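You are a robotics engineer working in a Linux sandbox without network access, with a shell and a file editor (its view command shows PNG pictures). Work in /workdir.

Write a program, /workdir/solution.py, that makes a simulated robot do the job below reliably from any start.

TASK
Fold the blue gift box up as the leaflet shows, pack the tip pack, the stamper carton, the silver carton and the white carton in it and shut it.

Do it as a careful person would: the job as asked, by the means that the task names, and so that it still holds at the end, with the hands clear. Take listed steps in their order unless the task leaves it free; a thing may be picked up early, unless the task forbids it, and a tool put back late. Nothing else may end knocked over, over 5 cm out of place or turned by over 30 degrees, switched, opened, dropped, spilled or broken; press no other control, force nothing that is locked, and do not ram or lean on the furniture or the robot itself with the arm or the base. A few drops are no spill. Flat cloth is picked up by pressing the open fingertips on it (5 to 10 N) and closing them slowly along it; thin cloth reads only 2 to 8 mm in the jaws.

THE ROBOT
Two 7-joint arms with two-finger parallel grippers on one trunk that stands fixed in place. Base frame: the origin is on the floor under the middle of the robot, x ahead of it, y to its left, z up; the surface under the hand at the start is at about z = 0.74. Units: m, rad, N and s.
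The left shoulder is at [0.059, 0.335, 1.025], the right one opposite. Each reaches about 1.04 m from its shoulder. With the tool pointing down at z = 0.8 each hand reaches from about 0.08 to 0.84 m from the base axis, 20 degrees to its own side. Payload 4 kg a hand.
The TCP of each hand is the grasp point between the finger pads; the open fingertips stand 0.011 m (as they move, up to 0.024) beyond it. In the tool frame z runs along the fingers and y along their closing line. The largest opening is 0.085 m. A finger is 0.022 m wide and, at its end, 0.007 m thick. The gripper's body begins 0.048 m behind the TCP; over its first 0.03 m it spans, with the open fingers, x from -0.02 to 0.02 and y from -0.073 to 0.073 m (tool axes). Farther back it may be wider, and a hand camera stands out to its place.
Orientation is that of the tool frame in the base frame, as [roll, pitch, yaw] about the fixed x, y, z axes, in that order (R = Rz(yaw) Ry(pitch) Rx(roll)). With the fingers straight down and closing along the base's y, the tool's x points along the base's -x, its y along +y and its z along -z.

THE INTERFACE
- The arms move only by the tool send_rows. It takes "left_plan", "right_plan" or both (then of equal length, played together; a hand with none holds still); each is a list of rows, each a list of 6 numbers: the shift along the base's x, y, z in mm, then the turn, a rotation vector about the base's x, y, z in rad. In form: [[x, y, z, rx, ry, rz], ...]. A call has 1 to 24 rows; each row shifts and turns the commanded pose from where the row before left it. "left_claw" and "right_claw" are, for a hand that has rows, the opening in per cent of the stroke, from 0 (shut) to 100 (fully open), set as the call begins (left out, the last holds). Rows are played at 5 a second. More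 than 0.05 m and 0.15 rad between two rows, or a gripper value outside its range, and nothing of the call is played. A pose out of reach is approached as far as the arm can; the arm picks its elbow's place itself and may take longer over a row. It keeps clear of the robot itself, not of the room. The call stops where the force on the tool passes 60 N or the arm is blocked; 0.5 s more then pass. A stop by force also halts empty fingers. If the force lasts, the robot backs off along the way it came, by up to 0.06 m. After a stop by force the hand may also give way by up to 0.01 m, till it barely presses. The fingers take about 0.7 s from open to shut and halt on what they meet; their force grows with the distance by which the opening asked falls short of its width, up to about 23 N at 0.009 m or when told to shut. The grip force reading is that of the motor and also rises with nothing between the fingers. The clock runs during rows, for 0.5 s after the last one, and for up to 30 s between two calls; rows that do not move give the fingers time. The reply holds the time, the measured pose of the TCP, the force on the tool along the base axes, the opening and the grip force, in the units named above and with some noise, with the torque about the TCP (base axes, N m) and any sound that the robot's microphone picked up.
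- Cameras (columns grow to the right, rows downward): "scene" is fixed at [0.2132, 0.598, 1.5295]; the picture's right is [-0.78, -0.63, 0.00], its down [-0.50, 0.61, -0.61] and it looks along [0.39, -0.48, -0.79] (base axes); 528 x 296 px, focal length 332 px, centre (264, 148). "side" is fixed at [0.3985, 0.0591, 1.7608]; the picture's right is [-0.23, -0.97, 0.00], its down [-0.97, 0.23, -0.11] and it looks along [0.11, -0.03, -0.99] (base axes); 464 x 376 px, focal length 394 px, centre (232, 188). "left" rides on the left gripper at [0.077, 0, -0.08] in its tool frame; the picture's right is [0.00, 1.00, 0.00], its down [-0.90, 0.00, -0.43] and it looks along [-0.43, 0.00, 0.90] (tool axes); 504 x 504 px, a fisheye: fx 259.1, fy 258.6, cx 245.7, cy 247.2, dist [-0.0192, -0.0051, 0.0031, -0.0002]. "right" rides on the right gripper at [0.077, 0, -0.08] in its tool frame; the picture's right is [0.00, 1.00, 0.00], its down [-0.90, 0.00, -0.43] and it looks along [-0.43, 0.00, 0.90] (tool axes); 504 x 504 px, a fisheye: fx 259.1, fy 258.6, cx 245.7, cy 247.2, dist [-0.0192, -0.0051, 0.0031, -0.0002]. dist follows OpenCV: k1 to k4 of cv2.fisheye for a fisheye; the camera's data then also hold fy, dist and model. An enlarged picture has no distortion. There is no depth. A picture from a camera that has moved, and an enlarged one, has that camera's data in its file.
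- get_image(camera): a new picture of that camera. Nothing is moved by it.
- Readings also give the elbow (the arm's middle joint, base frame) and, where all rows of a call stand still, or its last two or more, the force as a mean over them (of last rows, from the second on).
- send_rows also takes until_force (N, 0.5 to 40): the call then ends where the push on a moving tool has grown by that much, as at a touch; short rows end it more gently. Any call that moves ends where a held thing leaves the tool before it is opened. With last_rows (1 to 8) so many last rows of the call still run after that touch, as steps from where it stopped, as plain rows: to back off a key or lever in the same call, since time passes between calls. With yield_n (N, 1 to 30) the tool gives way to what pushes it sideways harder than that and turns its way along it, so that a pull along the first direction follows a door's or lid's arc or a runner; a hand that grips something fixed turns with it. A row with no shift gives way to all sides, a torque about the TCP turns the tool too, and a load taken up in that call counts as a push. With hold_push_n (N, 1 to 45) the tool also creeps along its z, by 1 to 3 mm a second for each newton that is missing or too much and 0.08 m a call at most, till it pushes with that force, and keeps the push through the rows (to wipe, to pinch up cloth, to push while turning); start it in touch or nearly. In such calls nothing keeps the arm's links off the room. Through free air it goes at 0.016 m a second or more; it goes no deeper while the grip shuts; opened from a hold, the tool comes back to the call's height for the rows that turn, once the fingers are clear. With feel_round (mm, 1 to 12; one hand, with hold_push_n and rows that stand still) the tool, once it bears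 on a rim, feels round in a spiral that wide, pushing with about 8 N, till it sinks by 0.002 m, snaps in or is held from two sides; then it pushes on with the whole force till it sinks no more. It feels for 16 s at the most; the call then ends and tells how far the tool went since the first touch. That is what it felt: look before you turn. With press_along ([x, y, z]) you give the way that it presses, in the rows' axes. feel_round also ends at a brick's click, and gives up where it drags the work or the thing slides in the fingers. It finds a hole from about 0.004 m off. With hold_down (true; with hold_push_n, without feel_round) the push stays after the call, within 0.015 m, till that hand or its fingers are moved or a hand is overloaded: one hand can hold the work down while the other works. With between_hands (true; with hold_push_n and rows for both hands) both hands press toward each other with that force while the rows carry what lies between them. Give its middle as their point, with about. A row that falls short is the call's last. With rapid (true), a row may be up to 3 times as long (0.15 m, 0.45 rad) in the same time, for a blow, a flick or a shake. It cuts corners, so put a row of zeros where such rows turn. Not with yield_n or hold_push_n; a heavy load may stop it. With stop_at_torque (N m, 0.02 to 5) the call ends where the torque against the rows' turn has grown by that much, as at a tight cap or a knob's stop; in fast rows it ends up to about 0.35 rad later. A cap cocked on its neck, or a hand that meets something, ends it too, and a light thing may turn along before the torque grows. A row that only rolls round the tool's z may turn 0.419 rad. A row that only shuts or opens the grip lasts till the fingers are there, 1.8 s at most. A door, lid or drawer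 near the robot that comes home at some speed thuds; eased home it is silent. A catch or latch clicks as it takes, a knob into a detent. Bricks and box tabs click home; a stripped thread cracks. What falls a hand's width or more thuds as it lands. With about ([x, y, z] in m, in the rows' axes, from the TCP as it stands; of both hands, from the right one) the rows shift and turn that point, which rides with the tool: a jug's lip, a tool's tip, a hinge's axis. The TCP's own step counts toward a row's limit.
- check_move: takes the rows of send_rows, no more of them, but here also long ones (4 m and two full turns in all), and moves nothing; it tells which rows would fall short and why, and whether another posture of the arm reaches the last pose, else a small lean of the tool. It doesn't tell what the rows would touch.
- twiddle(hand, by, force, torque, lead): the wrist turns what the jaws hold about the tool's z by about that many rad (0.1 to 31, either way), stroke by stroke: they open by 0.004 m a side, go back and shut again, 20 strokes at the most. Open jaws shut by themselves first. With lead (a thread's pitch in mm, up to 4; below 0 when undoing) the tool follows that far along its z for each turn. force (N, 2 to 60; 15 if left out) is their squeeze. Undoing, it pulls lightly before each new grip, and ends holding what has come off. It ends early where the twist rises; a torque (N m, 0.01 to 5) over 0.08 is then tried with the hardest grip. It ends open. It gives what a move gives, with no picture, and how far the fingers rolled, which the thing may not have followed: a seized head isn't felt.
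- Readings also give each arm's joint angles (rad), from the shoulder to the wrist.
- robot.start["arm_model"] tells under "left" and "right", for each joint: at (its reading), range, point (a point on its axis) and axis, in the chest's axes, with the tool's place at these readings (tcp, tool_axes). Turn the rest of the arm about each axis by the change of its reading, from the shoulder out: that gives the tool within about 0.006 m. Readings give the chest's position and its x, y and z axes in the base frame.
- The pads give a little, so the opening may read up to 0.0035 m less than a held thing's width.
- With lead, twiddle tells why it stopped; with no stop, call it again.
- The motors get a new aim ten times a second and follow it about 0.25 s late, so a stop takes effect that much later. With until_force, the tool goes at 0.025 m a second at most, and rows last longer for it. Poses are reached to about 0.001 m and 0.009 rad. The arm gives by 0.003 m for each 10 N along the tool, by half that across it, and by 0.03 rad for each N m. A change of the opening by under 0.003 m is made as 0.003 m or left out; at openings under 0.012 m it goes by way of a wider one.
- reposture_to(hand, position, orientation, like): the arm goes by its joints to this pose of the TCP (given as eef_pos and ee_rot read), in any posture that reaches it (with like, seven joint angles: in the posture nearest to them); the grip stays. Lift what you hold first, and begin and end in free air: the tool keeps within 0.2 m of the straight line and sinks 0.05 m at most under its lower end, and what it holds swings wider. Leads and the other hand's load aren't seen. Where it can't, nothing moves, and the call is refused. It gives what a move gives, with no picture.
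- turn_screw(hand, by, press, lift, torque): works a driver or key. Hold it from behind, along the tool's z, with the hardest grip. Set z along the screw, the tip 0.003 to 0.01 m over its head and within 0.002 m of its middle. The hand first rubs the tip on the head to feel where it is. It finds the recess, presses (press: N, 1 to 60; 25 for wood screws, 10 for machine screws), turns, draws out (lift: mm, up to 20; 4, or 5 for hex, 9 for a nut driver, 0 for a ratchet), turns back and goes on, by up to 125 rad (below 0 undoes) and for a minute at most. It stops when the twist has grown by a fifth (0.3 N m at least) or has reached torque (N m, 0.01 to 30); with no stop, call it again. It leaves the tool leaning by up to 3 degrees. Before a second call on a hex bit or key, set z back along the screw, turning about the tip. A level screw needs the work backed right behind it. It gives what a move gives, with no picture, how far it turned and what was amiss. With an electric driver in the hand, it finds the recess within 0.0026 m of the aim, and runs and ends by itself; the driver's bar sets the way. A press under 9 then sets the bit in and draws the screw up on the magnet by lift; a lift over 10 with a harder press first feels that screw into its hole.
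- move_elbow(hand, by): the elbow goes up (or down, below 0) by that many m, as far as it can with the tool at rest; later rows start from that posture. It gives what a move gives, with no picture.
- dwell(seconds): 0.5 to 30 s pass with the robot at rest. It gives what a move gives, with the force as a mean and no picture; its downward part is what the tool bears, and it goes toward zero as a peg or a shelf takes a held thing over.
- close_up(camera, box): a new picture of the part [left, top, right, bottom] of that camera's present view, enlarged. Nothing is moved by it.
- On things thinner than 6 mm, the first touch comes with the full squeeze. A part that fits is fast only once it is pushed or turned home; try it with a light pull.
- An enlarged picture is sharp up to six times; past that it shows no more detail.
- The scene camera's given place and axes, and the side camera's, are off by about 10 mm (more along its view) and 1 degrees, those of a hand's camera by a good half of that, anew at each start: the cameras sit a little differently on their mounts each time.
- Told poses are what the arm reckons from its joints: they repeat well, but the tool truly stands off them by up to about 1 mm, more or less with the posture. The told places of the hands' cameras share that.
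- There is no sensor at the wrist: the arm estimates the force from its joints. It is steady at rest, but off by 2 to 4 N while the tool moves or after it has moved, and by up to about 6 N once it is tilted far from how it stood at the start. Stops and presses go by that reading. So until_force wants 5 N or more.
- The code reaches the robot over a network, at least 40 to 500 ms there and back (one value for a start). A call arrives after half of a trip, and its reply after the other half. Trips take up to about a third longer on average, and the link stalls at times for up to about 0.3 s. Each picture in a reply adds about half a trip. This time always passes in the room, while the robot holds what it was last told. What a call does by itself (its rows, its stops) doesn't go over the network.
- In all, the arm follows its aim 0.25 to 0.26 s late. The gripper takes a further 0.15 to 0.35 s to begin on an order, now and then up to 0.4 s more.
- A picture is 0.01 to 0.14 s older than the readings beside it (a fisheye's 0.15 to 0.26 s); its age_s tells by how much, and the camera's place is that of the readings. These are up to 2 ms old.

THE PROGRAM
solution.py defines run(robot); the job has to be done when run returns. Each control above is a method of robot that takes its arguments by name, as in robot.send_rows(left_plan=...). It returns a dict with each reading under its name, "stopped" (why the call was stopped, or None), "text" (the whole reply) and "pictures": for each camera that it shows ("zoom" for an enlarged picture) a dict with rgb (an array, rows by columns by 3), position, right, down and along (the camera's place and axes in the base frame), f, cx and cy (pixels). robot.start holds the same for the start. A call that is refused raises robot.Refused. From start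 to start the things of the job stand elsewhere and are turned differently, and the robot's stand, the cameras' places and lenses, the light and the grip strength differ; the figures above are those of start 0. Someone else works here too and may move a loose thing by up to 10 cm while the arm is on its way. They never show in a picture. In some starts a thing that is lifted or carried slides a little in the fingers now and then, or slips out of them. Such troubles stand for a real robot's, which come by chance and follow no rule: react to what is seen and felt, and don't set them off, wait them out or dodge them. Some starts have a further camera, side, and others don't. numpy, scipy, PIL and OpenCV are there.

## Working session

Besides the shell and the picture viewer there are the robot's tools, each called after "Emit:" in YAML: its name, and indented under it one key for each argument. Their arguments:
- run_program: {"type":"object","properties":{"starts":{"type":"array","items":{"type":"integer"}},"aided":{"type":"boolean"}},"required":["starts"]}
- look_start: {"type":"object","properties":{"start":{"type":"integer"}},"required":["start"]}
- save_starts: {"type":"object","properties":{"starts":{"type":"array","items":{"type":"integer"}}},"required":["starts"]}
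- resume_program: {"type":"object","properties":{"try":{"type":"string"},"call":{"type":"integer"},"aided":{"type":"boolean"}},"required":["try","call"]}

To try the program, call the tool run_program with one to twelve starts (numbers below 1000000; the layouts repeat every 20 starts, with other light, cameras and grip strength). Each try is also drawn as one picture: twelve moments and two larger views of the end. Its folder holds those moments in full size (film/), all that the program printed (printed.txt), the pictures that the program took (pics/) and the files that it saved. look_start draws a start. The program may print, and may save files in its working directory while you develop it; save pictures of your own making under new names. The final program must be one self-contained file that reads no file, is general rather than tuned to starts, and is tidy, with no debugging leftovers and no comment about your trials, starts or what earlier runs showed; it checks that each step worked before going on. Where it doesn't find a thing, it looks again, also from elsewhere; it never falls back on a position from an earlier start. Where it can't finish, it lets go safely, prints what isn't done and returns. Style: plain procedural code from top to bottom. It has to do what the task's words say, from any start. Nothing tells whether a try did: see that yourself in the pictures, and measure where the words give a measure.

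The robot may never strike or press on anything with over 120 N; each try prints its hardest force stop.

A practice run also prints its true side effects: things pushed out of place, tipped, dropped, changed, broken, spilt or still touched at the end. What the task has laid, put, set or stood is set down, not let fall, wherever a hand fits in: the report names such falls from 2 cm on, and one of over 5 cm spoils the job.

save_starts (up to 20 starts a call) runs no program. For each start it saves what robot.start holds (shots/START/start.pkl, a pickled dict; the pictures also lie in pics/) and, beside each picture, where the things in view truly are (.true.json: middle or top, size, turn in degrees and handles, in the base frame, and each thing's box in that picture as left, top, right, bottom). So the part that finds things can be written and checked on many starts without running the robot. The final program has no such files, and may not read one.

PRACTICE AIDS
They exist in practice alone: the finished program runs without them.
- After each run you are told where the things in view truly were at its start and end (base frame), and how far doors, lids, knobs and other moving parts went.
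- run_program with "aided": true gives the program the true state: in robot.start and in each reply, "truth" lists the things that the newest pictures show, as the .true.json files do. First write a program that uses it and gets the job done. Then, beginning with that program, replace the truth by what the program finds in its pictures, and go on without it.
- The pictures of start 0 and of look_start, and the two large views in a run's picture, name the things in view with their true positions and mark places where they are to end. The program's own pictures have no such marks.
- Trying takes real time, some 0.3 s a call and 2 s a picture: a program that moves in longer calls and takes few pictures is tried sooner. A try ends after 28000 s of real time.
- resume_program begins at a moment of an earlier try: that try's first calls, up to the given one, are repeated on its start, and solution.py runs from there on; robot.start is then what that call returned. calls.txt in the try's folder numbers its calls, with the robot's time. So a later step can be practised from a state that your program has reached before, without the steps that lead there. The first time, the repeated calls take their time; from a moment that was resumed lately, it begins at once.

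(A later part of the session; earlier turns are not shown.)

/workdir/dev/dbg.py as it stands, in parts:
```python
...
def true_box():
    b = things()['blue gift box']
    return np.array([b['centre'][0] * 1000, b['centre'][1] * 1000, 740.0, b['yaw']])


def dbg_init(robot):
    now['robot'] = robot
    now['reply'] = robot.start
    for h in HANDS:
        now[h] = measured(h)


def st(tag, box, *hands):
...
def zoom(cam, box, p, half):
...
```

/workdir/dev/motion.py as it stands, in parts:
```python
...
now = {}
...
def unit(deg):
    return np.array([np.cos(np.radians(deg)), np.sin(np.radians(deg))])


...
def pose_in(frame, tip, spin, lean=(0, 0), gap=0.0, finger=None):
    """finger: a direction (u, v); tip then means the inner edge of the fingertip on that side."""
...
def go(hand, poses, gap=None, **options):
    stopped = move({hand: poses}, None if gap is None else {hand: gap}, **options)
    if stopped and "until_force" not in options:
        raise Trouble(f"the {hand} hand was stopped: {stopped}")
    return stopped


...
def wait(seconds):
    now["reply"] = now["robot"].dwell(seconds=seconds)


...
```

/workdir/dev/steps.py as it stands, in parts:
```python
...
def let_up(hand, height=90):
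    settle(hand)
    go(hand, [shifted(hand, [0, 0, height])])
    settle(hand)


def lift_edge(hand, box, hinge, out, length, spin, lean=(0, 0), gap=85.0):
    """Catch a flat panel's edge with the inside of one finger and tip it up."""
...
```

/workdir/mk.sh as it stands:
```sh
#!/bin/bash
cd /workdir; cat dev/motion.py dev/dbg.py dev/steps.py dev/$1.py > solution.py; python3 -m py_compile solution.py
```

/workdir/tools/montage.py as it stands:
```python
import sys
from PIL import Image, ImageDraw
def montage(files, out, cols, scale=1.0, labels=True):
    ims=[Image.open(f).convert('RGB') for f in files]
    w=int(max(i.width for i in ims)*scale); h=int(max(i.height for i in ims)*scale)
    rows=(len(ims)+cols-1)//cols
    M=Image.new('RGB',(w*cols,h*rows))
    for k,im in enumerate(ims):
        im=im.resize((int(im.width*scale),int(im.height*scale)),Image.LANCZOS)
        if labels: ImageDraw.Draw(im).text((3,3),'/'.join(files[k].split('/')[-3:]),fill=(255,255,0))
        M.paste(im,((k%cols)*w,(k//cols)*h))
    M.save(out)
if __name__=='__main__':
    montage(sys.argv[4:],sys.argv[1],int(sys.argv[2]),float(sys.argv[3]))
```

View /workdir/runs/023_start1/film.png

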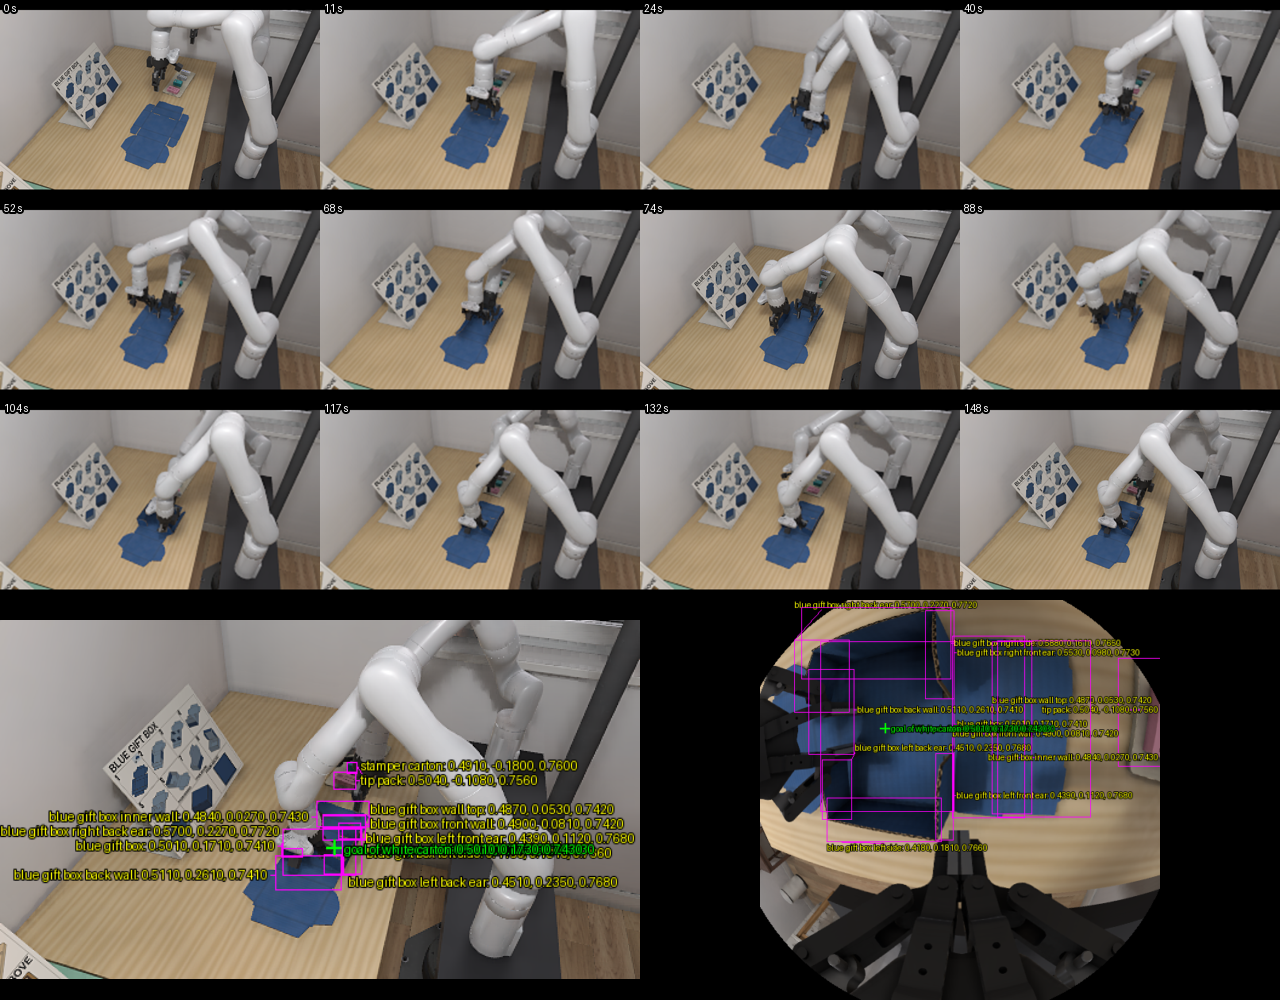

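```bash
cd /workdir && tail -3 runs/023_start1/calls.txt && cat > dev/e7.py <<'EOF'


def run(robot):
    dbg_init(robot)
    zoom('scene', np.array([501, 171, 740, -7.0]), [0, -70, 20], 130)
    box = true_box()
    at = lift_edge("right", box, (0, -121.3), (0, -1), 45.2, 0, (0, -1), 65)

    def held(wall, panel, reach=22):
        top = np.array([-66.6, 1.4]) + 54.7 * unit(180 - wall)
        v, z = top + reach * unit(180 - panel)
        return pose_in(box, [0, v, z], 0, (0, panel - 90), 0)
    go('right', [at(24 * np.cos(a) + 1.5 * np.sin(a), 1.5 + 30 * np.sin(a)) for a in np.radians([60, 70, 80])], pace=6.0)
    st('80', box, 'right')
    go('right', [held(0, 80, 18)], 0, pace=10.0, rest=4)
    st('pinch', box, 'right')
    for a0, a1 in ((0, 30), (30, 60), (60, 92)):
        go('right', [held(a, 80 + a * 0.2, 18) for a in np.linspace(a0, a1, 5)], pace=6.0)
        st(f'carry{a1}', box, 'right')
    wait(4)
    st('dwell', box, 'right')
    zoom('scene', box, [0, -70, 40], 100)
EOF
./mk.sh e7
```

```text
62 146.1 s send_rows
63 146.4 s close_up
64 147.8 s dwell
```

Emit:
resume_program:
  try: "023_start1"
  call: 64
  aided: true

```text
start 1: the program ran to its end; ended at 175 s after 14 calls; force stops 0; side effects: gift box is still touched; gift box inner is still touched; gift box left back ear is still touched; picture: runs/024_start1/film.png
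truly, at the start (base frame, m): blue gift box middle [0.504, 0.174, 0.741], turned -7.0 degrees; tip pack middle [0.504, -0.108, 0.756], turned 167.0 degrees; blue gift box inside top [0.504, 0.176, 0.743], turned -7.0 degrees; stamper carton middle [0.491, -0.18, 0.76], turned 170.0 degrees; silver carton middle [0.48, -0.247, 0.759], turned 168.0 degrees; white carton middle [0.469, -0.31, 0.759], turned 169.0 degrees; blue gift box back wall middle [0.514, 0.264, 0.741], turned to -0.0 degrees (shut 90.0, open 0.0); blue gift box left side middle [0.399, 0.186, 0.741], turned to -0.0 degrees (shut 90.0, open 0.0); blue gift box left back ear middle [0.409, 0.276, 0.741], turned to 0.0 degrees (shut 90.0, open 0.0); blue gift box right side middle [0.609, 0.162, 0.741], turned to -0.0 degrees (shut 90.0, open 0.0); blue gift box right back ear middle [0.619, 0.251, 0.741], turned to 0.0 degrees (shut 90.0, open 0.0); blue gift box front wall middle [0.493, 0.084, 0.741], turned to -0.0 degrees (shut 90.0, open 0.0); blue gift box lid middle [0.524, 0.349, 0.741], turned to -0.0 degrees (shut 90.0, open 0.0); blue gift box wall top middle [0.49, 0.057, 0.741], turned to -0.0 degrees (shut 90.0, open 0.0); blue gift box left front ear middle [0.388, 0.094, 0.741], turned to -0.0 degrees (shut 90.0, open 0.0); blue gift box left lid wing middle [0.43, 0.363, 0.741], turned to 0.0 degrees (shut 90.0, open 0.0)
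truly, at the end (base frame, m): blue gift box middle [0.502, 0.172, 0.743], turned -7.0 degrees; tip pack middle [0.504, -0.108, 0.756], turned 167.0 degrees; blue gift box inside top [0.502, 0.173, 0.745], turned -7.0 degrees; stamper carton middle [0.491, -0.18, 0.76], turned 170.0 degrees; silver carton middle [0.48, -0.247, 0.759], turned 168.0 degrees; white carton middle [0.469, -0.31, 0.759], turned 169.0 degrees; blue gift box inner wall middle [0.495, 0.11, 0.824], turned to 9.8 degrees (shut 90.0, open 0.0); blue gift box wall top middle [0.494, 0.106, 0.797], turned to -1.3 degrees (shut 90.0, open 0.0); blue gift box back wall middle [0.512, 0.262, 0.741], turned to 2.0 degrees (shut 90.0, open 0.0); blue gift box right back ear middle [0.571, 0.229, 0.772], turned to 89.3 degrees (shut 90.0, open 0.0); blue gift box left back ear middle [0.451, 0.237, 0.768], turned to 101.0 degrees (shut 90.0, open 0.0); blue gift box front wall middle [0.494, 0.106, 0.77], turned to 88.9 degrees (shut 90.0, open 0.0); blue gift box left front ear middle [0.44, 0.116, 0.772], turned to 89.4 degrees (shut 90.0, open 0.0); blue gift box right front ear middle [0.554, 0.103, 0.777], turned to 89.2 degrees (shut 90.0, open 0.0); blue gift box right side middle [0.589, 0.162, 0.767], turned to 74.1 degrees (shut 90.0, open 0.0); blue gift box left side middle [0.419, 0.182, 0.767], turned to 84.2 degrees (shut 90.0, open 0.0)
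truly, parts that move: blue gift box back wall turns from 90 (shut) to 0 (open) degrees: -0 at the start, -0 to 2.1 on the way, 2 at the end; blue gift box left side turns from 90 (shut) to 0 (open) degrees: -0 at the start, -0 to 144 on the way, 84.2 at the end; blue gift box left back ear turns from 90 (shut) to 0 (open) degrees: 0 at the start, -21.2 to 172 on the way, 101 at the end; blue gift box right side turns from 90 (shut) to 0 (open) degrees: -0 at the start, -0 to 139.1 on the way, 74.1 at the end; blue gift box right back ear turns from 90 (shut) to 0 (open) degrees: 0 at the start, -9.3 to 154.4 on the way, 89.3 at the end; blue gift box front wall turns from 90 (shut) to 0 (open) degrees: -0 at the start, -0.2 to 88.9 on the way, 88.9 at the end; blue gift box lid turns from 90 (shut) to 0 (open) degrees: -0 at the start, -0 to -0 on the way, -0 at the end; blue gift box wall top turns from 90 (shut) to 0 (open) degrees: -0 at the start, -1.3 to 14 on the way, -1.3 at the end
159s up r:[   1.7 -116.5   36.9] e[ 1.7 -7.7  2. ] F[ -2.9 -15.6   8.9] g67.2 | LS=85 RS=74 lfe=86 rfe=84 lbe=100 rbe=89 WT=14 IW=35 box[1. 1. 1.] 1 t0
161s 80 r:[ -0.5 -97.4  30. ] e[-0.5 -2.8 -3.1] F[-1.4 -5.1 -0.8] g64.4 | LS=85 RS=74 lfe=86 rfe=84 lbe=100 rbe=89 WT=9 IW=68 box[1. 1. 1.] 1 t0
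163s pinch r:[   0.4 -122.2   20. ] e[0.3 2.2 1. ] F[ 0.5  3.3 -1.4] g3.2 | LS=85 RS=74 lfe=86 rfe=84 lbe=100 rbe=89 FW=5 WT=10 IW=65 box[1. 1. 1.] 0 t0
165s carry30 r:[  -0.2 -113.6   43.5] e[-0.2  1.4 -3.1] F[ 2.1  4.1 -6.5] g2.8 | LS=85 RS=74 lfe=86 rfe=84 lbe=100 rbe=89 FW=30 WT=7 IW=48 box[1. 1. 2.] 0 t0
167s carry60 r:[ -0.3 -93.2  65.9] e[-0.4  0.3 -0.8] F[-1.2 -0.9 -5.8] g2.8 | LS=84 RS=74 lfe=86 rfe=84 lbe=101 rbe=89 FW=57 WT=3 IW=30 BW=2 box[1. 1. 4.] 0 t2
169s carry92 r:[ -0.5 -62.9  73.4] e[-0.5 -0.6 -0.4] F[-1.7 -2.9 -5.3] g3.2 | LS=84 RS=74 lfe=89 rfe=89 lbe=101 rbe=89 FW=89 WT=-1 IW=10 BW=2 box[1. 1. 4.] 0 t2
174s dwell r:[ -0.2 -62.8  73.2] e[-0.2 -0.5 -0.6] F[-1.2 -3.1 -5.3] g3.2 | LS=84 RS=74 lfe=89 rfe=89 lbe=101 rbe=89 FW=89 WT=-1 IW=10 BW=2 box[1. 1. 3.] 0 t2
```

```bash
cd /workdir && tail -3 runs/024_start1/calls.txt && cat > dev/e8.py <<'EOF'


def run(robot):
    dbg_init(robot)
    zoom('scene', np.array([501, 171, 740, -7.0]), [0, -70, 20], 130)
    box = true_box()
    OUT, IN = (0, -1), (0, 1)
    P = lambda v, z, lean, gap, finger: pose_in(box, [0, v, z], 0, (0, lean), gap, finger)
    crease = np.array([-64.0, 55.0])
    arc = lambda a: P(*(crease + 25 * unit(180 - a) + 1.5 * unit(270 - a)), np.interp(a, [100, 180], [5, -10]), 24, OUT)
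    go('right', [arc(100)], 24, pace=4.0, rest=2)
    st('open', box, 'right')
    for a0, a1 in ((100, 140), (140, 180)):
        go('right', [arc(a) for a in np.linspace(a0, a1, 5)], pace=5.0)
        st(f'over{a1}', box, 'right')
    go('right', [P(-39, 56.5, -10, 0, OUT)], 0, pace=4.0, rest=2)
    st('shut', box, 'right')
    go('right', [P(-37, 56.5, 6, 0, OUT)], 0, pace=4.0)
    go('right', [P(-36, 56.5, 6, 36, IN)], 36, pace=5.0, rest=2)
    st('reopen', box, 'right')
    zoom('scene', box, [0, -60, 40], 80)
    for z in (45, 35, 25):
        go('right', [P(-33.5, z, 0 if z < 45 else 3, 36, IN)], pace=4.0)
        st(f'down{z}', box, 'right')
    zoom('scene', box, [0, -60, 40], 80)
    for gap in (26, 18, 12, 0):
        go('right', [P(-68, 25, 0, max(gap, 9), OUT)], gap, pace=3.0, rest=3)
        st(f'gap{gap}', box, 'right')
    zoom('scene', box, [0, -60, 40], 80)
EOF
./mk.sh e8
```

```text
76 169.4 s send_rows
77 174.2 s dwell
78 174.5 s close_up
```

Emit:
resume_program:
  try: "024_start1"
  call: 78
  aided: true

```text
start 1: the program ran to its end; ended at 203 s after 18 calls; force stops 0; side effects: gift box is still touched; gift box front is still touched; gift box inner is still touched; picture: runs/025_start1/film.png
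truly, at the start (base frame, m): blue gift box middle [0.504, 0.174, 0.741], turned -7.0 degrees; tip pack middle [0.504, -0.108, 0.756], turned 167.0 degrees; blue gift box inside top [0.504, 0.176, 0.743], turned -7.0 degrees; stamper carton middle [0.491, -0.18, 0.76], turned 170.0 degrees; silver carton middle [0.48, -0.247, 0.759], turned 168.0 degrees; white carton middle [0.469, -0.31, 0.759], turned 169.0 degrees; blue gift box back wall middle [0.514, 0.264, 0.741], turned to -0.0 degrees (shut 90.0, open 0.0); blue gift box left side middle [0.399, 0.186, 0.741], turned to -0.0 degrees (shut 90.0, open 0.0); blue gift box left back ear middle [0.409, 0.276, 0.741], turned to 0.0 degrees (shut 90.0, open 0.0); blue gift box right side middle [0.609, 0.162, 0.741], turned to -0.0 degrees (shut 90.0, open 0.0); blue gift box right back ear middle [0.619, 0.251, 0.741], turned to 0.0 degrees (shut 90.0, open 0.0); blue gift box front wall middle [0.493, 0.084, 0.741], turned to -0.0 degrees (shut 90.0, open 0.0); blue gift box lid middle [0.524, 0.349, 0.741], turned to -0.0 degrees (shut 90.0, open 0.0); blue gift box wall top middle [0.49, 0.057, 0.741], turned to -0.0 degrees (shut 90.0, open 0.0); blue gift box left front ear middle [0.388, 0.094, 0.741], turned to -0.0 degrees (shut 90.0, open 0.0); blue gift box left lid wing middle [0.43, 0.363, 0.741], turned to 0.0 degrees (shut 90.0, open 0.0)
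truly, at the end (base frame, m): blue gift box middle [0.502, 0.172, 0.741], turned -7.0 degrees; tip pack middle [0.504, -0.108, 0.756], turned 167.0 degrees; blue gift box inside top [0.502, 0.173, 0.743], turned -7.0 degrees; stamper carton middle [0.491, -0.18, 0.76], turned 170.0 degrees; silver carton middle [0.48, -0.247, 0.759], turned 168.0 degrees; white carton middle [0.469, -0.31, 0.759], turned 169.0 degrees; blue gift box wall top middle [0.495, 0.108, 0.792], turned to 43.3 degrees (shut 90.0, open 0.0); blue gift box inner wall middle [0.496, 0.115, 0.771], turned to 124.3 degrees (shut 90.0, open 0.0); blue gift box front wall middle [0.494, 0.106, 0.766], turned to 90.5 degrees (shut 90.0, open 0.0); blue gift box back wall middle [0.513, 0.262, 0.742], turned to 0.7 degrees (shut 90.0, open 0.0); blue gift box right back ear middle [0.565, 0.229, 0.767], turned to 87.3 degrees (shut 90.0, open 0.0); blue gift box right front ear middle [0.548, 0.103, 0.767], turned to 89.9 degrees (shut 90.0, open 0.0); blue gift box left front ear middle [0.442, 0.115, 0.767], turned to 89.9 degrees (shut 90.0, open 0.0); blue gift box left back ear middle [0.453, 0.236, 0.767], turned to 100.2 degrees (shut 90.0, open 0.0); blue gift box right side middle [0.584, 0.162, 0.766], turned to 87.1 degrees (shut 90.0, open 0.0); blue gift box left side middle [0.42, 0.181, 0.766], turned to 87.1 degrees (shut 90.0, open 0.0)
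truly, parts that move: blue gift box back wall turns from 90 (shut) to 0 (open) degrees: -0 at the start, -0 to 2.1 on the way, 0.7 at the end; blue gift box left side turns from 90 (shut) to 0 (open) degrees: -0 at the start, -0 to 87.1 on the way, 87.1 at the end; blue gift box left back ear turns from 90 (shut) to 0 (open) degrees: 0 at the start, 0 to 101.1 on the way, 100.2 at the end; blue gift box right side turns from 90 (shut) to 0 (open) degrees: -0 at the start, -0 to 87.1 on the way, 87.1 at the end; blue gift box right back ear turns from 90 (shut) to 0 (open) degrees: 0 at the start, 0 to 89.3 on the way, 87.3 at the end; blue gift box front wall turns from 90 (shut) to 0 (open) degrees: -0 at the start, -0.2 to 91.3 on the way, 90.5 at the end; blue gift box lid turns from 90 (shut) to 0 (open) degrees: -0 at the start, -0 to -0 on the way, -0 at the end; blue gift box wall top turns from 90 (shut) to 0 (open) degrees: -0 at the start, -1.3 to 43.3 on the way, 43.3 at the end
178s open r:[ -0.2 -48.4  78.8] e[-0.2  0.7 -0.1] F[-0.1 -0.6  1.7] g24.1 | LS=85 RS=74 lfe=88 rfe=87 lbe=100 rbe=89 FW=82 WT=4 IW=36 box[0. 0. 1.] 0 t0
180s over140 r:[  0.3 -33.9  73.6] e[ 0.3 -0.2  0.9] F[ 0.2 -1.   3.6] g24.1 | LS=85 RS=74 lfe=89 rfe=91 lbe=100 rbe=89 FW=89 WT=7 IW=48 box[0. 0. 1.] 0 t0
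182s over180 r:[ -0.1 -25.6  64.5] e[-0.2  1.4  5.9] F[-1.8 -1.9  9.2] g24.5 | LS=85 RS=77 lfe=102 rfe=97 lbe=100 rbe=89 FW=91 WT=11 IW=67 box[0. 0. 1.] 0 t0
183s shut r:[  0.3 -36.   59.9] e[0.1 2.7 3.3] F[-0.1  0.2  5.8] g0.0 | LS=85 RS=78 lfe=99 rfe=97 lbe=100 rbe=89 FW=91 WT=12 IW=72 box[0. 0. 1.] 0 t0
187s reopen r:[  0.3 -52.   59.7] e[0.2 1.6 1.3] F[-0.6 -0.3  3.5] g36.0 | LS=85 RS=78 lfe=90 rfe=90 lbe=100 rbe=87 FW=90 WT=12 IW=78 box[0. 0. 1.] 0 t0
189s down45 r:[  0.3 -48.6  52.2] e[0.1 2.4 6.1] F[-2.3 -1.6  9.4] g37.4 | LS=85 RS=79 lfe=91 rfe=92 lbe=100 rbe=87 FW=91 WT=11 IW=87 box[0. 0. 1.] 0 t0
191s down35 r:[  0.6 -49.8  43.9] e[0.5 1.4 8.8] F[-3.1 -4.7 14.6] g37.1 | LS=85 RS=81 lfe=93 rfe=91 lbe=100 rbe=87 FW=91 WT=11 IW=100 box[0. 0. 1.] 0 t0
193s down25 r:[  0.5 -49.7  36.7] e[ 0.5  1.7 11.3] F[-4.9 -6.6 17.7] g39.2 | LS=85 RS=82 lfe=92 rfe=91 lbe=100 rbe=87 FW=91 WT=14 IW=108 box[0. 0. 1.] 0 t0
196s gap26 r:[  0.8 -54.3  32.5] e[0.8 0.4 7.4] F[-3.5 -5.  12.2] g27.6 | LS=85 RS=84 lfe=91 rfe=91 lbe=100 rbe=87 FW=91 WT=20 IW=115 box[0. 0. 1.] 0 t0
198s gap18 r:[  0.9 -57.   30.9] e[0.8 1.9 5.7] F[-1.8 -2.9  9.1] g22.0 | LS=86 RS=86 lfe=90 rfe=90 lbe=100 rbe=87 FW=90 WT=24 IW=121 box[0. 0. 1.] 0 t0
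201s gap12 r:[  0.8 -59.6  30. ] e[0.8 2.2 4.9] F[-0.9 -1.5  8.4] g16.4 | LS=87 RS=87 lfe=90 rfe=90 lbe=100 rbe=87 FW=90 WT=32 IW=126 box[0. 0. 1.] 0 t0
202s gap0 r:[  1.  -61.   29.9] e[1.  2.3 4.9] F[-1.1 -1.2  7. ] g14.0 | LS=87 RS=87 lfe=90 rfe=90 lbe=100 rbe=87 FW=90 WT=40 IW=125 box[0. 0. 1.] 0 t0
```

```bash
cd /workdir && tail -2 runs/025_start1/calls.txt; ls runs/025_start1/pics | grep zoom.png; python3 tools/montage.py view/m.png 2 1.0 $(ls runs/025_start1/pics/*zoom.png | tail -4)
```

```text
95 202.3 s send_rows
96 202.6 s close_up
104_zoom.png
106_zoom.png
114_zoom.png
118_zoom.png
124_zoom.png
```

View /workdir/view/m.png

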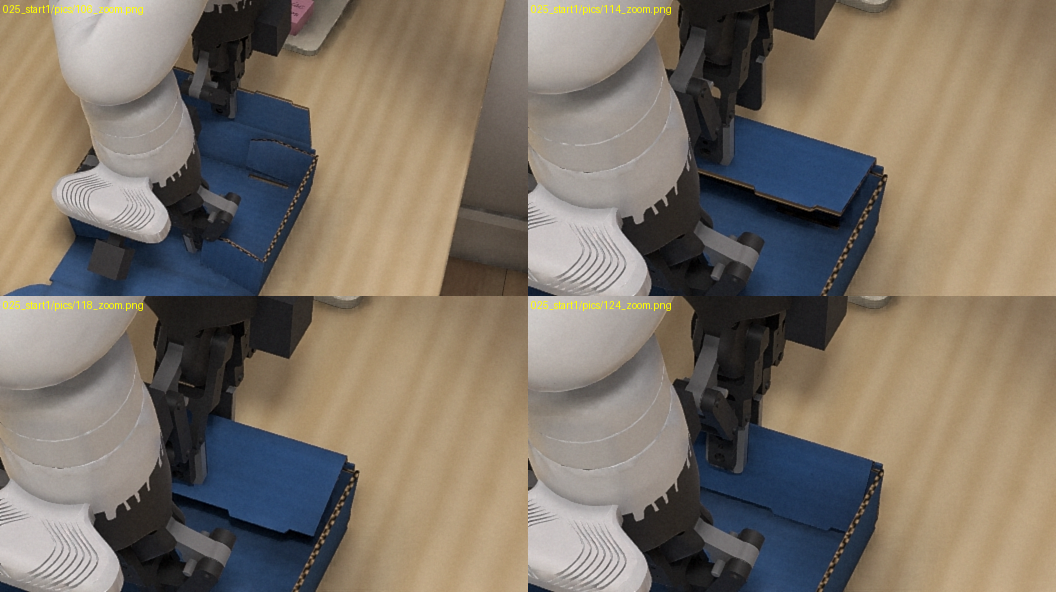

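```bash
cd /workdir && cat > dev/e9.py <<'EOF'


def run(robot):
    dbg_init(robot)
    zoom('scene', np.array([501, 171, 740, -7.0]), [0, -70, 20], 130)
    box = true_box()
    OUT, IN = (0, -1), (0, 1)
    P = lambda v, z, lean, gap, finger: pose_in(box, [0, v, z], 0, (0, lean), gap, finger)
    wait(3)
    st('wait', box, 'right')
    for z in (20, 14, 8):
        go('right', [P(-68, z, 0, 9, OUT)], pace=2.0, rest=3)
        st(f'z{z}', box, 'right')
    go('right', [now['right']], 20, rest=3)
    st('open', box, 'right')
    go('right', [P(-68, 9, 0, 9, OUT)], 0, rest=5)
    st('shut', box, 'right')
    print(now['reply']['text'][-600:])
    zoom('scene', box, [0, -60, 40], 80)
    go('right', [now['right']], 30, rest=5)
    st('open', box, 'right')
EOF
./mk.sh e9
```

```text
(no output)
```

Emit:
resume_program:
  try: "025_start1"
  call: 95
  aided: true

```text
start 1: the program ran to its end; ended at 223 s after 10 calls; force stops 0; side effects: gift box is still touched; gift box inner is still touched; picture: runs/026_start1/film.png
truly, at the start (base frame, m): blue gift box middle [0.504, 0.174, 0.741], turned -7.0 degrees; tip pack middle [0.504, -0.108, 0.756], turned 167.0 degrees; blue gift box inside top [0.504, 0.176, 0.743], turned -7.0 degrees; stamper carton middle [0.491, -0.18, 0.76], turned 170.0 degrees; silver carton middle [0.48, -0.247, 0.759], turned 168.0 degrees; white carton middle [0.469, -0.31, 0.759], turned 169.0 degrees; blue gift box back wall middle [0.514, 0.264, 0.741], turned to -0.0 degrees (shut 90.0, open 0.0); blue gift box left side middle [0.399, 0.186, 0.741], turned to -0.0 degrees (shut 90.0, open 0.0); blue gift box left back ear middle [0.409, 0.276, 0.741], turned to 0.0 degrees (shut 90.0, open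 0.0); blue gift box right side middle [0.609, 0.162, 0.741], turned to -0.0 degrees (shut 90.0, open 0.0); blue gift box right back ear middle [0.619, 0.251, 0.741], turned to 0.0 degrees (shut 90.0, open 0.0); blue gift box front wall middle [0.493, 0.084, 0.741], turned to -0.0 degrees (shut 90.0, open 0.0); blue gift box lid middle [0.524, 0.349, 0.741], turned to -0.0 degrees (shut 90.0, open 0.0); blue gift box wall top middle [0.49, 0.057, 0.741], turned to -0.0 degrees (shut 90.0, open 0.0); blue gift box left front ear middle [0.388, 0.094, 0.741], turned to -0.0 degrees (shut 90.0, open 0.0); blue gift box left lid wing middle [0.43, 0.363, 0.741], turned to 0.0 degrees (shut 90.0, open 0.0)
truly, at the end (base frame, m): blue gift box middle [0.502, 0.172, 0.741], turned -7.0 degrees; tip pack middle [0.504, -0.108, 0.756], turned 167.0 degrees; blue gift box inside top [0.503, 0.173, 0.743], turned -7.0 degrees; stamper carton middle [0.491, -0.18, 0.76], turned 170.0 degrees; silver carton middle [0.48, -0.247, 0.759], turned 168.0 degrees; white carton middle [0.469, -0.31, 0.759], turned 169.0 degrees; blue gift box front wall middle [0.495, 0.105, 0.766], turned to 89.4 degrees (shut 90.0, open 0.0); blue gift box inner wall middle [0.496, 0.117, 0.771], turned to 113.6 degrees (shut 90.0, open 0.0); blue gift box wall top middle [0.495, 0.108, 0.792], turned to 51.1 degrees (shut 90.0, open 0.0); blue gift box left front ear middle [0.442, 0.115, 0.767], turned to 89.5 degrees (shut 90.0, open 0.0); blue gift box right front ear middle [0.548, 0.102, 0.767], turned to 89.5 degrees (shut 90.0, open 0.0); blue gift box back wall middle [0.513, 0.262, 0.742], turned to 0.7 degrees (shut 90.0, open 0.0); blue gift box right back ear middle [0.565, 0.229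, 0.766], turned to 87.3 degrees (shut 90.0, open 0.0); blue gift box left back ear middle [0.454, 0.236, 0.766], turned to 100.1 degrees (shut 90.0, open 0.0); blue gift box right side middle [0.584, 0.162, 0.766], turned to 87.7 degrees (shut 90.0, open 0.0); blue gift box left side middle [0.42, 0.181, 0.766], turned to 87.7 degrees (shut 90.0, open 0.0)
truly, parts that move: blue gift box back wall turns from 90 (shut) to 0 (open) degrees: -0 at the start, -0 to 2 on the way, 0.7 at the end; blue gift box left side turns from 90 (shut) to 0 (open) degrees: -0 at the start, -0 to 87.9 on the way, 87.7 at the end; blue gift box left back ear turns from 90 (shut) to 0 (open) degrees: 0 at the start, 0 to 101 on the way, 100.1 at the end; blue gift box right side turns from 90 (shut) to 0 (open) degrees: -0 at the start, -0 to 87.9 on the way, 87.7 at the end; blue gift box right back ear turns from 90 (shut) to 0 (open) degrees: 0 at the start, 0 to 89.3 on the way, 87.3 at the end; blue gift box front wall turns from 90 (shut) to 0 (open) degrees: -0 at the start, -0 to 91.3 on the way, 89.4 at the end; blue gift box lid turns from 90 (shut) to 0 (open) degrees: -0 at the start, -0 to -0 on the way, -0 at the end; blue gift box wall top turns from 90 (shut) to 0 (open) degrees: -0 at the start, -1.3 to 60.7 on the way, 51.1 at the end
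207s wait r:[  0.9 -63.3  28.1] e[-0.  -2.1 -1.8] F[-1.2 -3.9  6. ] g9.1 | LS=88 RS=88 lfe=90 rfe=90 lbe=100 rbe=87 FW=91 WT=58 IW=121 box[0. 0. 1.] 0 t0
210s z20 r:[  1.  -63.4  27.8] e[0.7 0.  7.8] F[-2.4 -3.6 18.2] g9.1 | LS=88 RS=88 lfe=90 rfe=90 lbe=100 rbe=87 FW=90 WT=60 IW=120 box[0. 0. 1.] 0 t0
212s z14 r:[  1.3 -63.4  25.8] e[ 1.1 -0.  11.8] F[-4.2 -6.  25.1] g9.1 | LS=88 RS=88 lfe=90 rfe=90 lbe=100 rbe=87 FW=90 WT=60 IW=119 box[0. 0. 1.] 0 t0
214s z8 r:[  2.  -63.2  20.4] e[ 1.6  0.1 12.4] F[-3.3 -5.6 26. ] g9.1 | LS=88 RS=88 lfe=90 rfe=90 lbe=100 rbe=87 FW=90 WT=61 IW=119 box[0. 0. 1.] 0 t0
217s open r:[  2.8 -62.6  21.1] e[ 2.5  0.8 12.9] F[-0.4  1.7  2. ] g20.6 | LS=88 RS=88 lfe=90 rfe=90 lbe=100 rbe=87 FW=90 WT=52 IW=114 box[0. 0. 1.] 0 t0
219s shut r:[ -0.7 -63.5   5.1] e[-0.7  0.  -3.9] F[0.1 2.3 2.2] g9.1 | LS=88 RS=88 lfe=90 rfe=90 lbe=100 rbe=87 FW=90 WT=59 IW=120 box[0. 0. 1.] 0 t0
 0.065, 1.787, -0.613, 0.716, -0.963]
left_elbow: [0.357, 0.314, 1.3229]
right_eef_pos: [0.4936, 0.1091, 0.7694]
right_ee_rot: [3.14, 0.0, -0.122]
right_wrist_force: [0.4, 2.3, 2.2]
right_mean force: [0.6, 2.32, 1.92]
right_wrist_torque: [0.02, -0.28, 0.12]
right_finger_gap: 0.0091
right_grasp_force: 25.5
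right_joint angles: [0.803, 1.004, 0.028, 1.147, -0.026, 0.993, -0.895]
right_elbow: [0.31, -0.0778, 1.251]
right joints allow a turn about the tool's z of: [2.618, -4.538]
chest position: [-0.0006, -0.0003, 1.0247]
chest axes: [[1.0, 0.0, 0.0006], [0.0, 1.0, 0.0001], [-0.0006, -0.0001, 1.0]]
223s open r:[ -1.1 -63.4   5.8] e[-1.1  0.1 -4. ] F[-1.5  0.5 -1. ] g30.4 | LS=88 RS=88 lfe=90 rfe=90 lbe=100 rbe=87 FW=89 WT=51 IW=114 box[0. 0. 1.] 0 t0
```

```bash
cd /workdir && tail -1 runs/026_start1/calls.txt
cat > dev/e10.py <<'EOF'


def run(robot):
    dbg_init(robot)
    zoom('scene', np.array([501, 171, 740, -7.0]), [0, -70, 20], 130)
    box = true_box()
    P = lambda v, z, gap: pose_in(box, [0, v, z], 0, (0, 0), gap)
    go('right', [P(-63, 75, 30)], pace=15.0)
    st('up', box, 'right')
    go('right', [P(-62, 72, 0)], 0, rest=3)
    for z in (55, 50, 45, 40, 35):
        go('right', [P(-62, z, 0)], pace=3.0, rest=2)
        st(f'z{z}', box, 'right')
    go('right', [P(-62, 80, 0)], pace=6.0, rest=2)
    st('up', box, 'right')
    zoom('scene', box, [0, -60, 40], 80)
    wait(2)
    st('rest', box, 'right')
EOF
./mk.sh e10
```

```text
105 222.8 s send_rows
```

Emit:
resume_program:
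  try: "026_start1"
  call: 105
  aided: true

```text
start 1: the program ran to its end; ended at 243 s after 12 calls; force stops 0; side effects: gift box is still touched; gift box left back ear is still touched; picture: runs/027_start1/film.png
truly, at the start (base frame, m): blue gift box middle [0.504, 0.174, 0.741], turned -7.0 degrees; tip pack middle [0.504, -0.108, 0.756], turned 167.0 degrees; blue gift box inside top [0.504, 0.176, 0.743], turned -7.0 degrees; stamper carton middle [0.491, -0.18, 0.76], turned 170.0 degrees; silver carton middle [0.48, -0.247, 0.759], turned 168.0 degrees; white carton middle [0.469, -0.31, 0.759], turned 169.0 degrees; blue gift box back wall middle [0.514, 0.264, 0.741], turned to -0.0 degrees (shut 90.0, open 0.0); blue gift box left side middle [0.399, 0.186, 0.741], turned to -0.0 degrees (shut 90.0, open 0.0); blue gift box left back ear middle [0.409, 0.276, 0.741], turned to 0.0 degrees (shut 90.0, open 0.0); blue gift box right side middle [0.609, 0.162, 0.741], turned to -0.0 degrees (shut 90.0, open 0.0); blue gift box right back ear middle [0.619, 0.251, 0.741], turned to 0.0 degrees (shut 90.0, open 0.0); blue gift box front wall middle [0.493, 0.084, 0.741], turned to -0.0 degrees (shut 90.0, open 0.0); blue gift box lid middle [0.524, 0.349, 0.741], turned to -0.0 degrees (shut 90.0, open 0.0); blue gift box wall top middle [0.49, 0.057, 0.741], turned to -0.0 degrees (shut 90.0, open 0.0); blue gift box left front ear middle [0.388, 0.094, 0.741], turned to -0.0 degrees (shut 90.0, open 0.0); blue gift box left lid wing middle [0.43, 0.363, 0.741], turned to 0.0 degrees (shut 90.0, open 0.0)
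truly, at the end (base frame, m): blue gift box middle [0.503, 0.171, 0.741], turned -7.0 degrees; tip pack middle [0.504, -0.108, 0.756], turned 167.0 degrees; blue gift box inside top [0.503, 0.173, 0.743], turned -7.0 degrees; stamper carton middle [0.491, -0.18, 0.76], turned 170.0 degrees; silver carton middle [0.48, -0.247, 0.759], turned 168.0 degrees; white carton middle [0.469, -0.31, 0.759], turned 169.0 degrees; blue gift box inner wall middle [0.494, 0.096, 0.794], turned to 73.3 degrees (shut 90.0, open 0.0); blue gift box back wall middle [0.513, 0.261, 0.742], turned to 0.7 degrees (shut 90.0, open 0.0); blue gift box right back ear middle [0.569, 0.228, 0.77], turned to 87.3 degrees (shut 90.0, open 0.0); blue gift box left back ear middle [0.453, 0.236, 0.767], turned to 100.2 degrees (shut 90.0, open 0.0); blue gift box wall top middle [0.491, 0.074, 0.782], turned to 33.9 degrees (shut 90.0, open 0.0); blue gift box front wall middle [0.493, 0.09, 0.76], turned to 50.2 degrees (shut 90.0, open 0.0); blue gift box right side middle [0.588, 0.161, 0.765], turned to 79.4 degrees (shut 90.0, open 0.0); blue gift box left front ear middle [0.442, 0.113, 0.767], turned to 85.9 degrees (shut 90.0, open 0.0); blue gift box right front ear middle [0.552, 0.099, 0.77], turned to 83.7 degrees (shut 90.0, open 0.0); blue gift box left side middle [0.42, 0.181, 0.766], turned to 86.5 degrees (shut 90.0, open 0.0)
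truly, parts that move: blue gift box back wall turns from 90 (shut) to 0 (open) degrees: -0 at the start, -0 to 0.7 on the way, 0.7 at the end; blue gift box left side turns from 90 (shut) to 0 (open) degrees: -0 at the start, -0 to 90.3 on the way, 86.5 at the end; blue gift box left back ear turns from 90 (shut) to 0 (open) degrees: 0 at the start, 0 to 100.2 on the way, 100.2 at the end; blue gift box right side turns from 90 (shut) to 0 (open) degrees: -0 at the start, -0 to 90.1 on the way, 79.4 at the end; blue gift box right back ear turns from 90 (shut) to 0 (open) degrees: 0 at the start, 0 to 87.3 on the way, 87.3 at the end; blue gift box front wall turns from 90 (shut) to 0 (open) degrees: -0 at the start, -0 to 90.6 on the way, 50.2 at the end; blue gift box lid turns from 90 (shut) to 0 (open) degrees: -0 at the start, -0.3 to -0 on the way, -0.3 at the end; blue gift box wall top turns from 90 (shut) to 0 (open) degrees: -0 at the start, -0 to 60.7 on the way, 33.9 at the end
226s up r:[ -0.2 -64.4  73.4] e[-0.3 -1.3 -1.6] F[-0.2 -0.4 -0.5] g30.1 | LS=86 RS=80 lfe=86 rfe=84 lbe=100 rbe=87 FW=52 WT=34 IW=73 box[ 0. -1.  1.] 0 t0
230s z55 r:[  0.3 -60.6  58.7] e[0.2 1.3 3.7] F[-2.1  1.5  6.8] g0.0 | LS=86 RS=80 lfe=86 rfe=87 lbe=100 rbe=87 FW=54 WT=34 IW=77 box[ 0. -1.  1.] 0 t0
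231s z50 r:[  0.3 -61.8  51.8] e[0.2 0.2 1.8] F[-0.9  1.1  5.5] g0.0 | LS=89 RS=89 lfe=87 rfe=88 lbe=100 rbe=87 FW=51 WT=36 IW=86 box[ 0. -1.  1.] 0 t0
233s z45 r:[  0.6 -61.2  50.7] e[0.5 0.7 5.7] F[-1.1  1.2 11.1] g0.0 | LS=90 RS=90 lfe=88 rfe=89 lbe=100 rbe=87 FW=51 WT=36 IW=87 box[ 1. -1.  1.] 0 t0
235s z40 r:[  0.6 -61.   50.5] e[ 0.5  0.8 10.5] F[-2.6 -0.7 17. ] g0.0 | LS=90 RS=90 lfe=88 rfe=90 lbe=100 rbe=87 FW=51 WT=36 IW=87 box[ 1. -1.  1.] 0 t0
236s z35 r:[  0.6 -60.6  50.4] e[ 0.5  1.2 15.4] F[-4.2 -3.1 24.5] g0.0 | LS=90 RS=90 lfe=92 rfe=93 lbe=100 rbe=87 FW=52 WT=36 IW=87 box[ 1. -1.  1.] 0 t0
239s up r:[  0.1 -63.7  78.7] e[ 0.1 -1.7 -1.3] F[0.1 1.3 0.1] g0.0 | LS=86 RS=79 lfe=86 rfe=84 lbe=100 rbe=87 FW=50 WT=34 IW=73 box[ 1. -1.  1.] 0 t0
242s rest r:[  0.2 -63.7  78.4] e[ 0.2 -1.7 -1.6] F[0.1 1.4 0.2] g0.0 | LS=86 RS=79 lfe=86 rfe=84 lbe=100 rbe=87 FW=50 WT=34 IW=73 box[ 1. -1.  1.] 0 t0
```

```bash
cd /workdir && tail -4 runs/026_start1/calls.txt; cat > dev/e10.py <<'EOF'


def run(robot):
    dbg_init(robot)
    zoom('scene', np.array([501, 171, 740, -7.0]), [0, -70, 20], 130)
    box = true_box()
    go('right', [pose_in(box, [0, -63.3, 20], 0, (0, 0), 13)], 13, pace=3.0, rest=2)
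    st('loose', box, 'right')
    let_up('left', 80)
    L = lambda z: pose_in(box, [-58, -62, z], 90, (-20, 20), 0)
    go('left', [pose_in(box, [-58, 0, 90], 90, (-20, 20), 0), L(72)], 0, pace=20.0)
    st('over', box, 'left', 'right')
    for z in (55, 50, 45, 40, 35):
        go('left', [L(z)], pace=3.0, rest=2)
        st(f'z{z}', box, 'left', 'right')
    zoom('scene', box, [0, -60, 40], 80)
    go('left', [L(80)], pace=6.0, rest=2)
    st('up', box, 'right')
    go('right', [now['right']], 60, rest=4)
    wait(2)
    st('rest', box, 'right')
EOF
./mk.sh e10
```

```text
102 216.8 s send_rows
103 218.8 s send_rows
104 219.2 s close_up
105 222.8 s send_rows
```

Emit:
resume_program:
  try: "026_start1"
  call: 103
  aided: true

```text
start 1: the program ran to its end; ended at 247 s after 16 calls; force stops 0; side effects: gift box roll is still touched; picture: runs/028_start1/film.png
truly, at the start (base frame, m): blue gift box middle [0.504, 0.174, 0.741], turned -7.0 degrees; tip pack middle [0.504, -0.108, 0.756], turned 167.0 degrees; blue gift box inside top [0.504, 0.176, 0.743], turned -7.0 degrees; stamper carton middle [0.491, -0.18, 0.76], turned 170.0 degrees; silver carton middle [0.48, -0.247, 0.759], turned 168.0 degrees; white carton middle [0.469, -0.31, 0.759], turned 169.0 degrees; blue gift box back wall middle [0.514, 0.264, 0.741], turned to -0.0 degrees (shut 90.0, open 0.0); blue gift box left side middle [0.399, 0.186, 0.741], turned to -0.0 degrees (shut 90.0, open 0.0); blue gift box left back ear middle [0.409, 0.276, 0.741], turned to 0.0 degrees (shut 90.0, open 0.0); blue gift box right side middle [0.609, 0.162, 0.741], turned to -0.0 degrees (shut 90.0, open 0.0); blue gift box right back ear middle [0.619, 0.251,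 0.741], turned to 0.0 degrees (shut 90.0, open 0.0); blue gift box front wall middle [0.493, 0.084, 0.741], turned to -0.0 degrees (shut 90.0, open 0.0); blue gift box lid middle [0.524, 0.349, 0.741], turned to -0.0 degrees (shut 90.0, open 0.0); blue gift box wall top middle [0.49, 0.057, 0.741], turned to -0.0 degrees (shut 90.0, open 0.0); blue gift box left front ear middle [0.388, 0.094, 0.741], turned to -0.0 degrees (shut 90.0, open 0.0); blue gift box left lid wing middle [0.43, 0.363, 0.741], turned to 0.0 degrees (shut 90.0, open 0.0)
truly, at the end (base frame, m): blue gift box middle [0.505, 0.166, 0.741], turned -6.0 degrees; tip pack middle [0.504, -0.108, 0.756], turned 167.0 degrees; blue gift box inside top [0.505, 0.168, 0.743], turned -6.0 degrees; stamper carton middle [0.491, -0.18, 0.76], turned 170.0 degrees; silver carton middle [0.48, -0.247, 0.759], turned 168.0 degrees; white carton middle [0.469, -0.31, 0.759], turned 169.0 degrees; blue gift box inner wall middle [0.497, 0.097, 0.794], turned to 71.8 degrees (shut 90.0, open 0.0); blue gift box front wall middle [0.496, 0.087, 0.762], turned to 56.3 degrees (shut 90.0, open 0.0); blue gift box wall top middle [0.494, 0.074, 0.785], turned to 38.2 degrees (shut 90.0, open 0.0); blue gift box left front ear middle [0.442, 0.108, 0.77], turned to 85.8 degrees (shut 90.0, open 0.0); blue gift box right front ear middle [0.553, 0.094, 0.769], turned to 83.1 degrees (shut 90.0, open 0.0); blue gift box left side middle [0.42, 0.176, 0.765], turned to 81.6 degrees (shut 90.0, open 0.0); blue gift box right side middle [0.589, 0.157, 0.765], turned to 82.4 degrees (shut 90.0, open 0.0); blue gift box left back ear middle [0.453, 0.231, 0.769], turned to 100.1 degrees (shut 90.0, open 0.0); blue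 gift box right back ear middle [0.569, 0.224, 0.769], turned to 87.2 degrees (shut 90.0, open 0.0); blue gift box back wall middle [0.515, 0.257, 0.741], turned to 0.0 degrees (shut 90.0, open 0.0)
truly, parts that move: blue gift box back wall turns from 90 (shut) to 0 (open) degrees: -0 at the start, -0.7 to 0.7 on the way, 0 at the end; blue gift box left side turns from 90 (shut) to 0 (open) degrees: -0 at the start, -0 to 88.3 on the way, 81.6 at the end; blue gift box left back ear turns from 90 (shut) to 0 (open) degrees: 0 at the start, 0 to 100.2 on the way, 100.1 at the end; blue gift box right side turns from 90 (shut) to 0 (open) degrees: -0 at the start, -0 to 88.3 on the way, 82.4 at the end; blue gift box right back ear turns from 90 (shut) to 0 (open) degrees: 0 at the start, 0 to 87.3 on the way, 87.2 at the end; blue gift box front wall turns from 90 (shut) to 0 (open) degrees: -0 at the start, -0 to 90.6 on the way, 56.3 at the end; blue gift box lid turns from 90 (shut) to 0 (open) degrees: -0 at the start, -0.3 to 0.2 on the way, -0 at the end; blue gift box wall top turns from 90 (shut) to 0 (open) degrees: -0 at the start, -0 to 70.8 on the way, 38.2 at the end
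222s loose r:[ -1.7 -64.   16.6] e[-1.6 -0.7 -3.4] F[-0.1  1.7 -2.2] g14.0 | LS=88 RS=88 rfe=90 lbe=100 rbe=87 FW=90 WT=55 IW=120 box[0. 0. 1.] 0 t0
229s over l:[-57.3 -60.2  71.9] e[ 0.7  1.8 -0.1] F[ 3.   2.3 -0.8] g0.0 r:[  1.6 -69.4  17.2] e[ 1.6 -6.3 -2.8] F[-1.8 -2.9  1.7] g12.3 | LS=88 RS=88 rfe=90 lbe=100 rbe=87 FW=90 WT=53 IW=120 box[ 3. -8.  2.] 1 t0
232s z55 l:[-58.1 -61.4  55.3] e[-0.   0.6  0.3] F[2.  1.3 0.3] g0.0 r:[  1.6 -68.2  17.3] e[ 1.5 -5.  -2.7] F[-1.  -0.2  0.4] g12.3 | LS=88 RS=88 rfe=90 lbe=100 rbe=87 FW=90 WT=54 IW=120 box[ 3. -7.  1.] 0 t0
233s z50 l:[-58.1 -62.2  52.3] e[-0.1 -0.1  2.3] F[2.1 0.8 7.1] g0.0 r:[  1.5 -68.4  17.3] e[ 1.5 -5.2 -2.7] F[-0.9 -0.7  0.2] g12.3 | LS=88 RS=88 rfe=90 lbe=100 rbe=87 FW=90 WT=54 IW=120 box[ 3. -7.  2.] 0 t0
235s z45 l:[-57.8 -62.6  51.6] e[ 0.1 -0.4  6.5] F[ 1.4  1.4 15.1] g0.0 r:[  1.5 -68.7  17.2] e[ 1.5 -5.4 -2.8] F[-0.4 -1.5  0. ] g11.9 | LS=88 RS=88 rfe=90 lbe=100 rbe=87 FW=90 WT=60 IW=114 box[ 3. -7.  2.] 0 t0
236s z40 l:[-57.7 -62.   50.6] e[ 0.1  0.2 10.4] F[-1.8  3.6 25.5] g0.0 r:[  1.5 -68.8  17.2] e[ 1.5 -5.5 -2.8] F[ 0.2 -2.4 -0.3] g11.9 | LS=88 RS=88 rfe=90 lbe=100 rbe=87 FW=90 WT=71 IW=105 box[ 3. -7.  2.] 0 t0
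238s z35 l:[-57.7 -62.2  50.4] e[ 0.   0.1 15.1] F[-3.   5.7 37.7] g0.0 r:[  1.6 -68.8  17.2] e[ 1.5 -5.5 -2.8] F[ 0.4 -2.8 -0.8] g11.9 | LS=88 RS=88 rfe=90 lbe=100 rbe=87 FW=90 WT=71 IW=105 box[ 3. -7.  2.] 0 t0
241s up r:[  1.8 -68.9  17.6] e[ 1.8 -5.9 -2.4] F[-0.2 -3.9  1.7] g11.9 | LS=88 RS=88 rfe=90 lbe=100 rbe=87 FW=90 WT=64 IW=110 box[ 3. -8.  1.] 1 t0
246s rest r:[  2.  -68.9  23. ] e[ 2.  -5.8 -2.5] F[-0.3 -4.4  1.3] g59.8 | LS=82 RS=82 rfe=83 lbe=100 rbe=87 FW=56 WT=38 IW=72 box[ 4. -6.  1.] 1 t0
```

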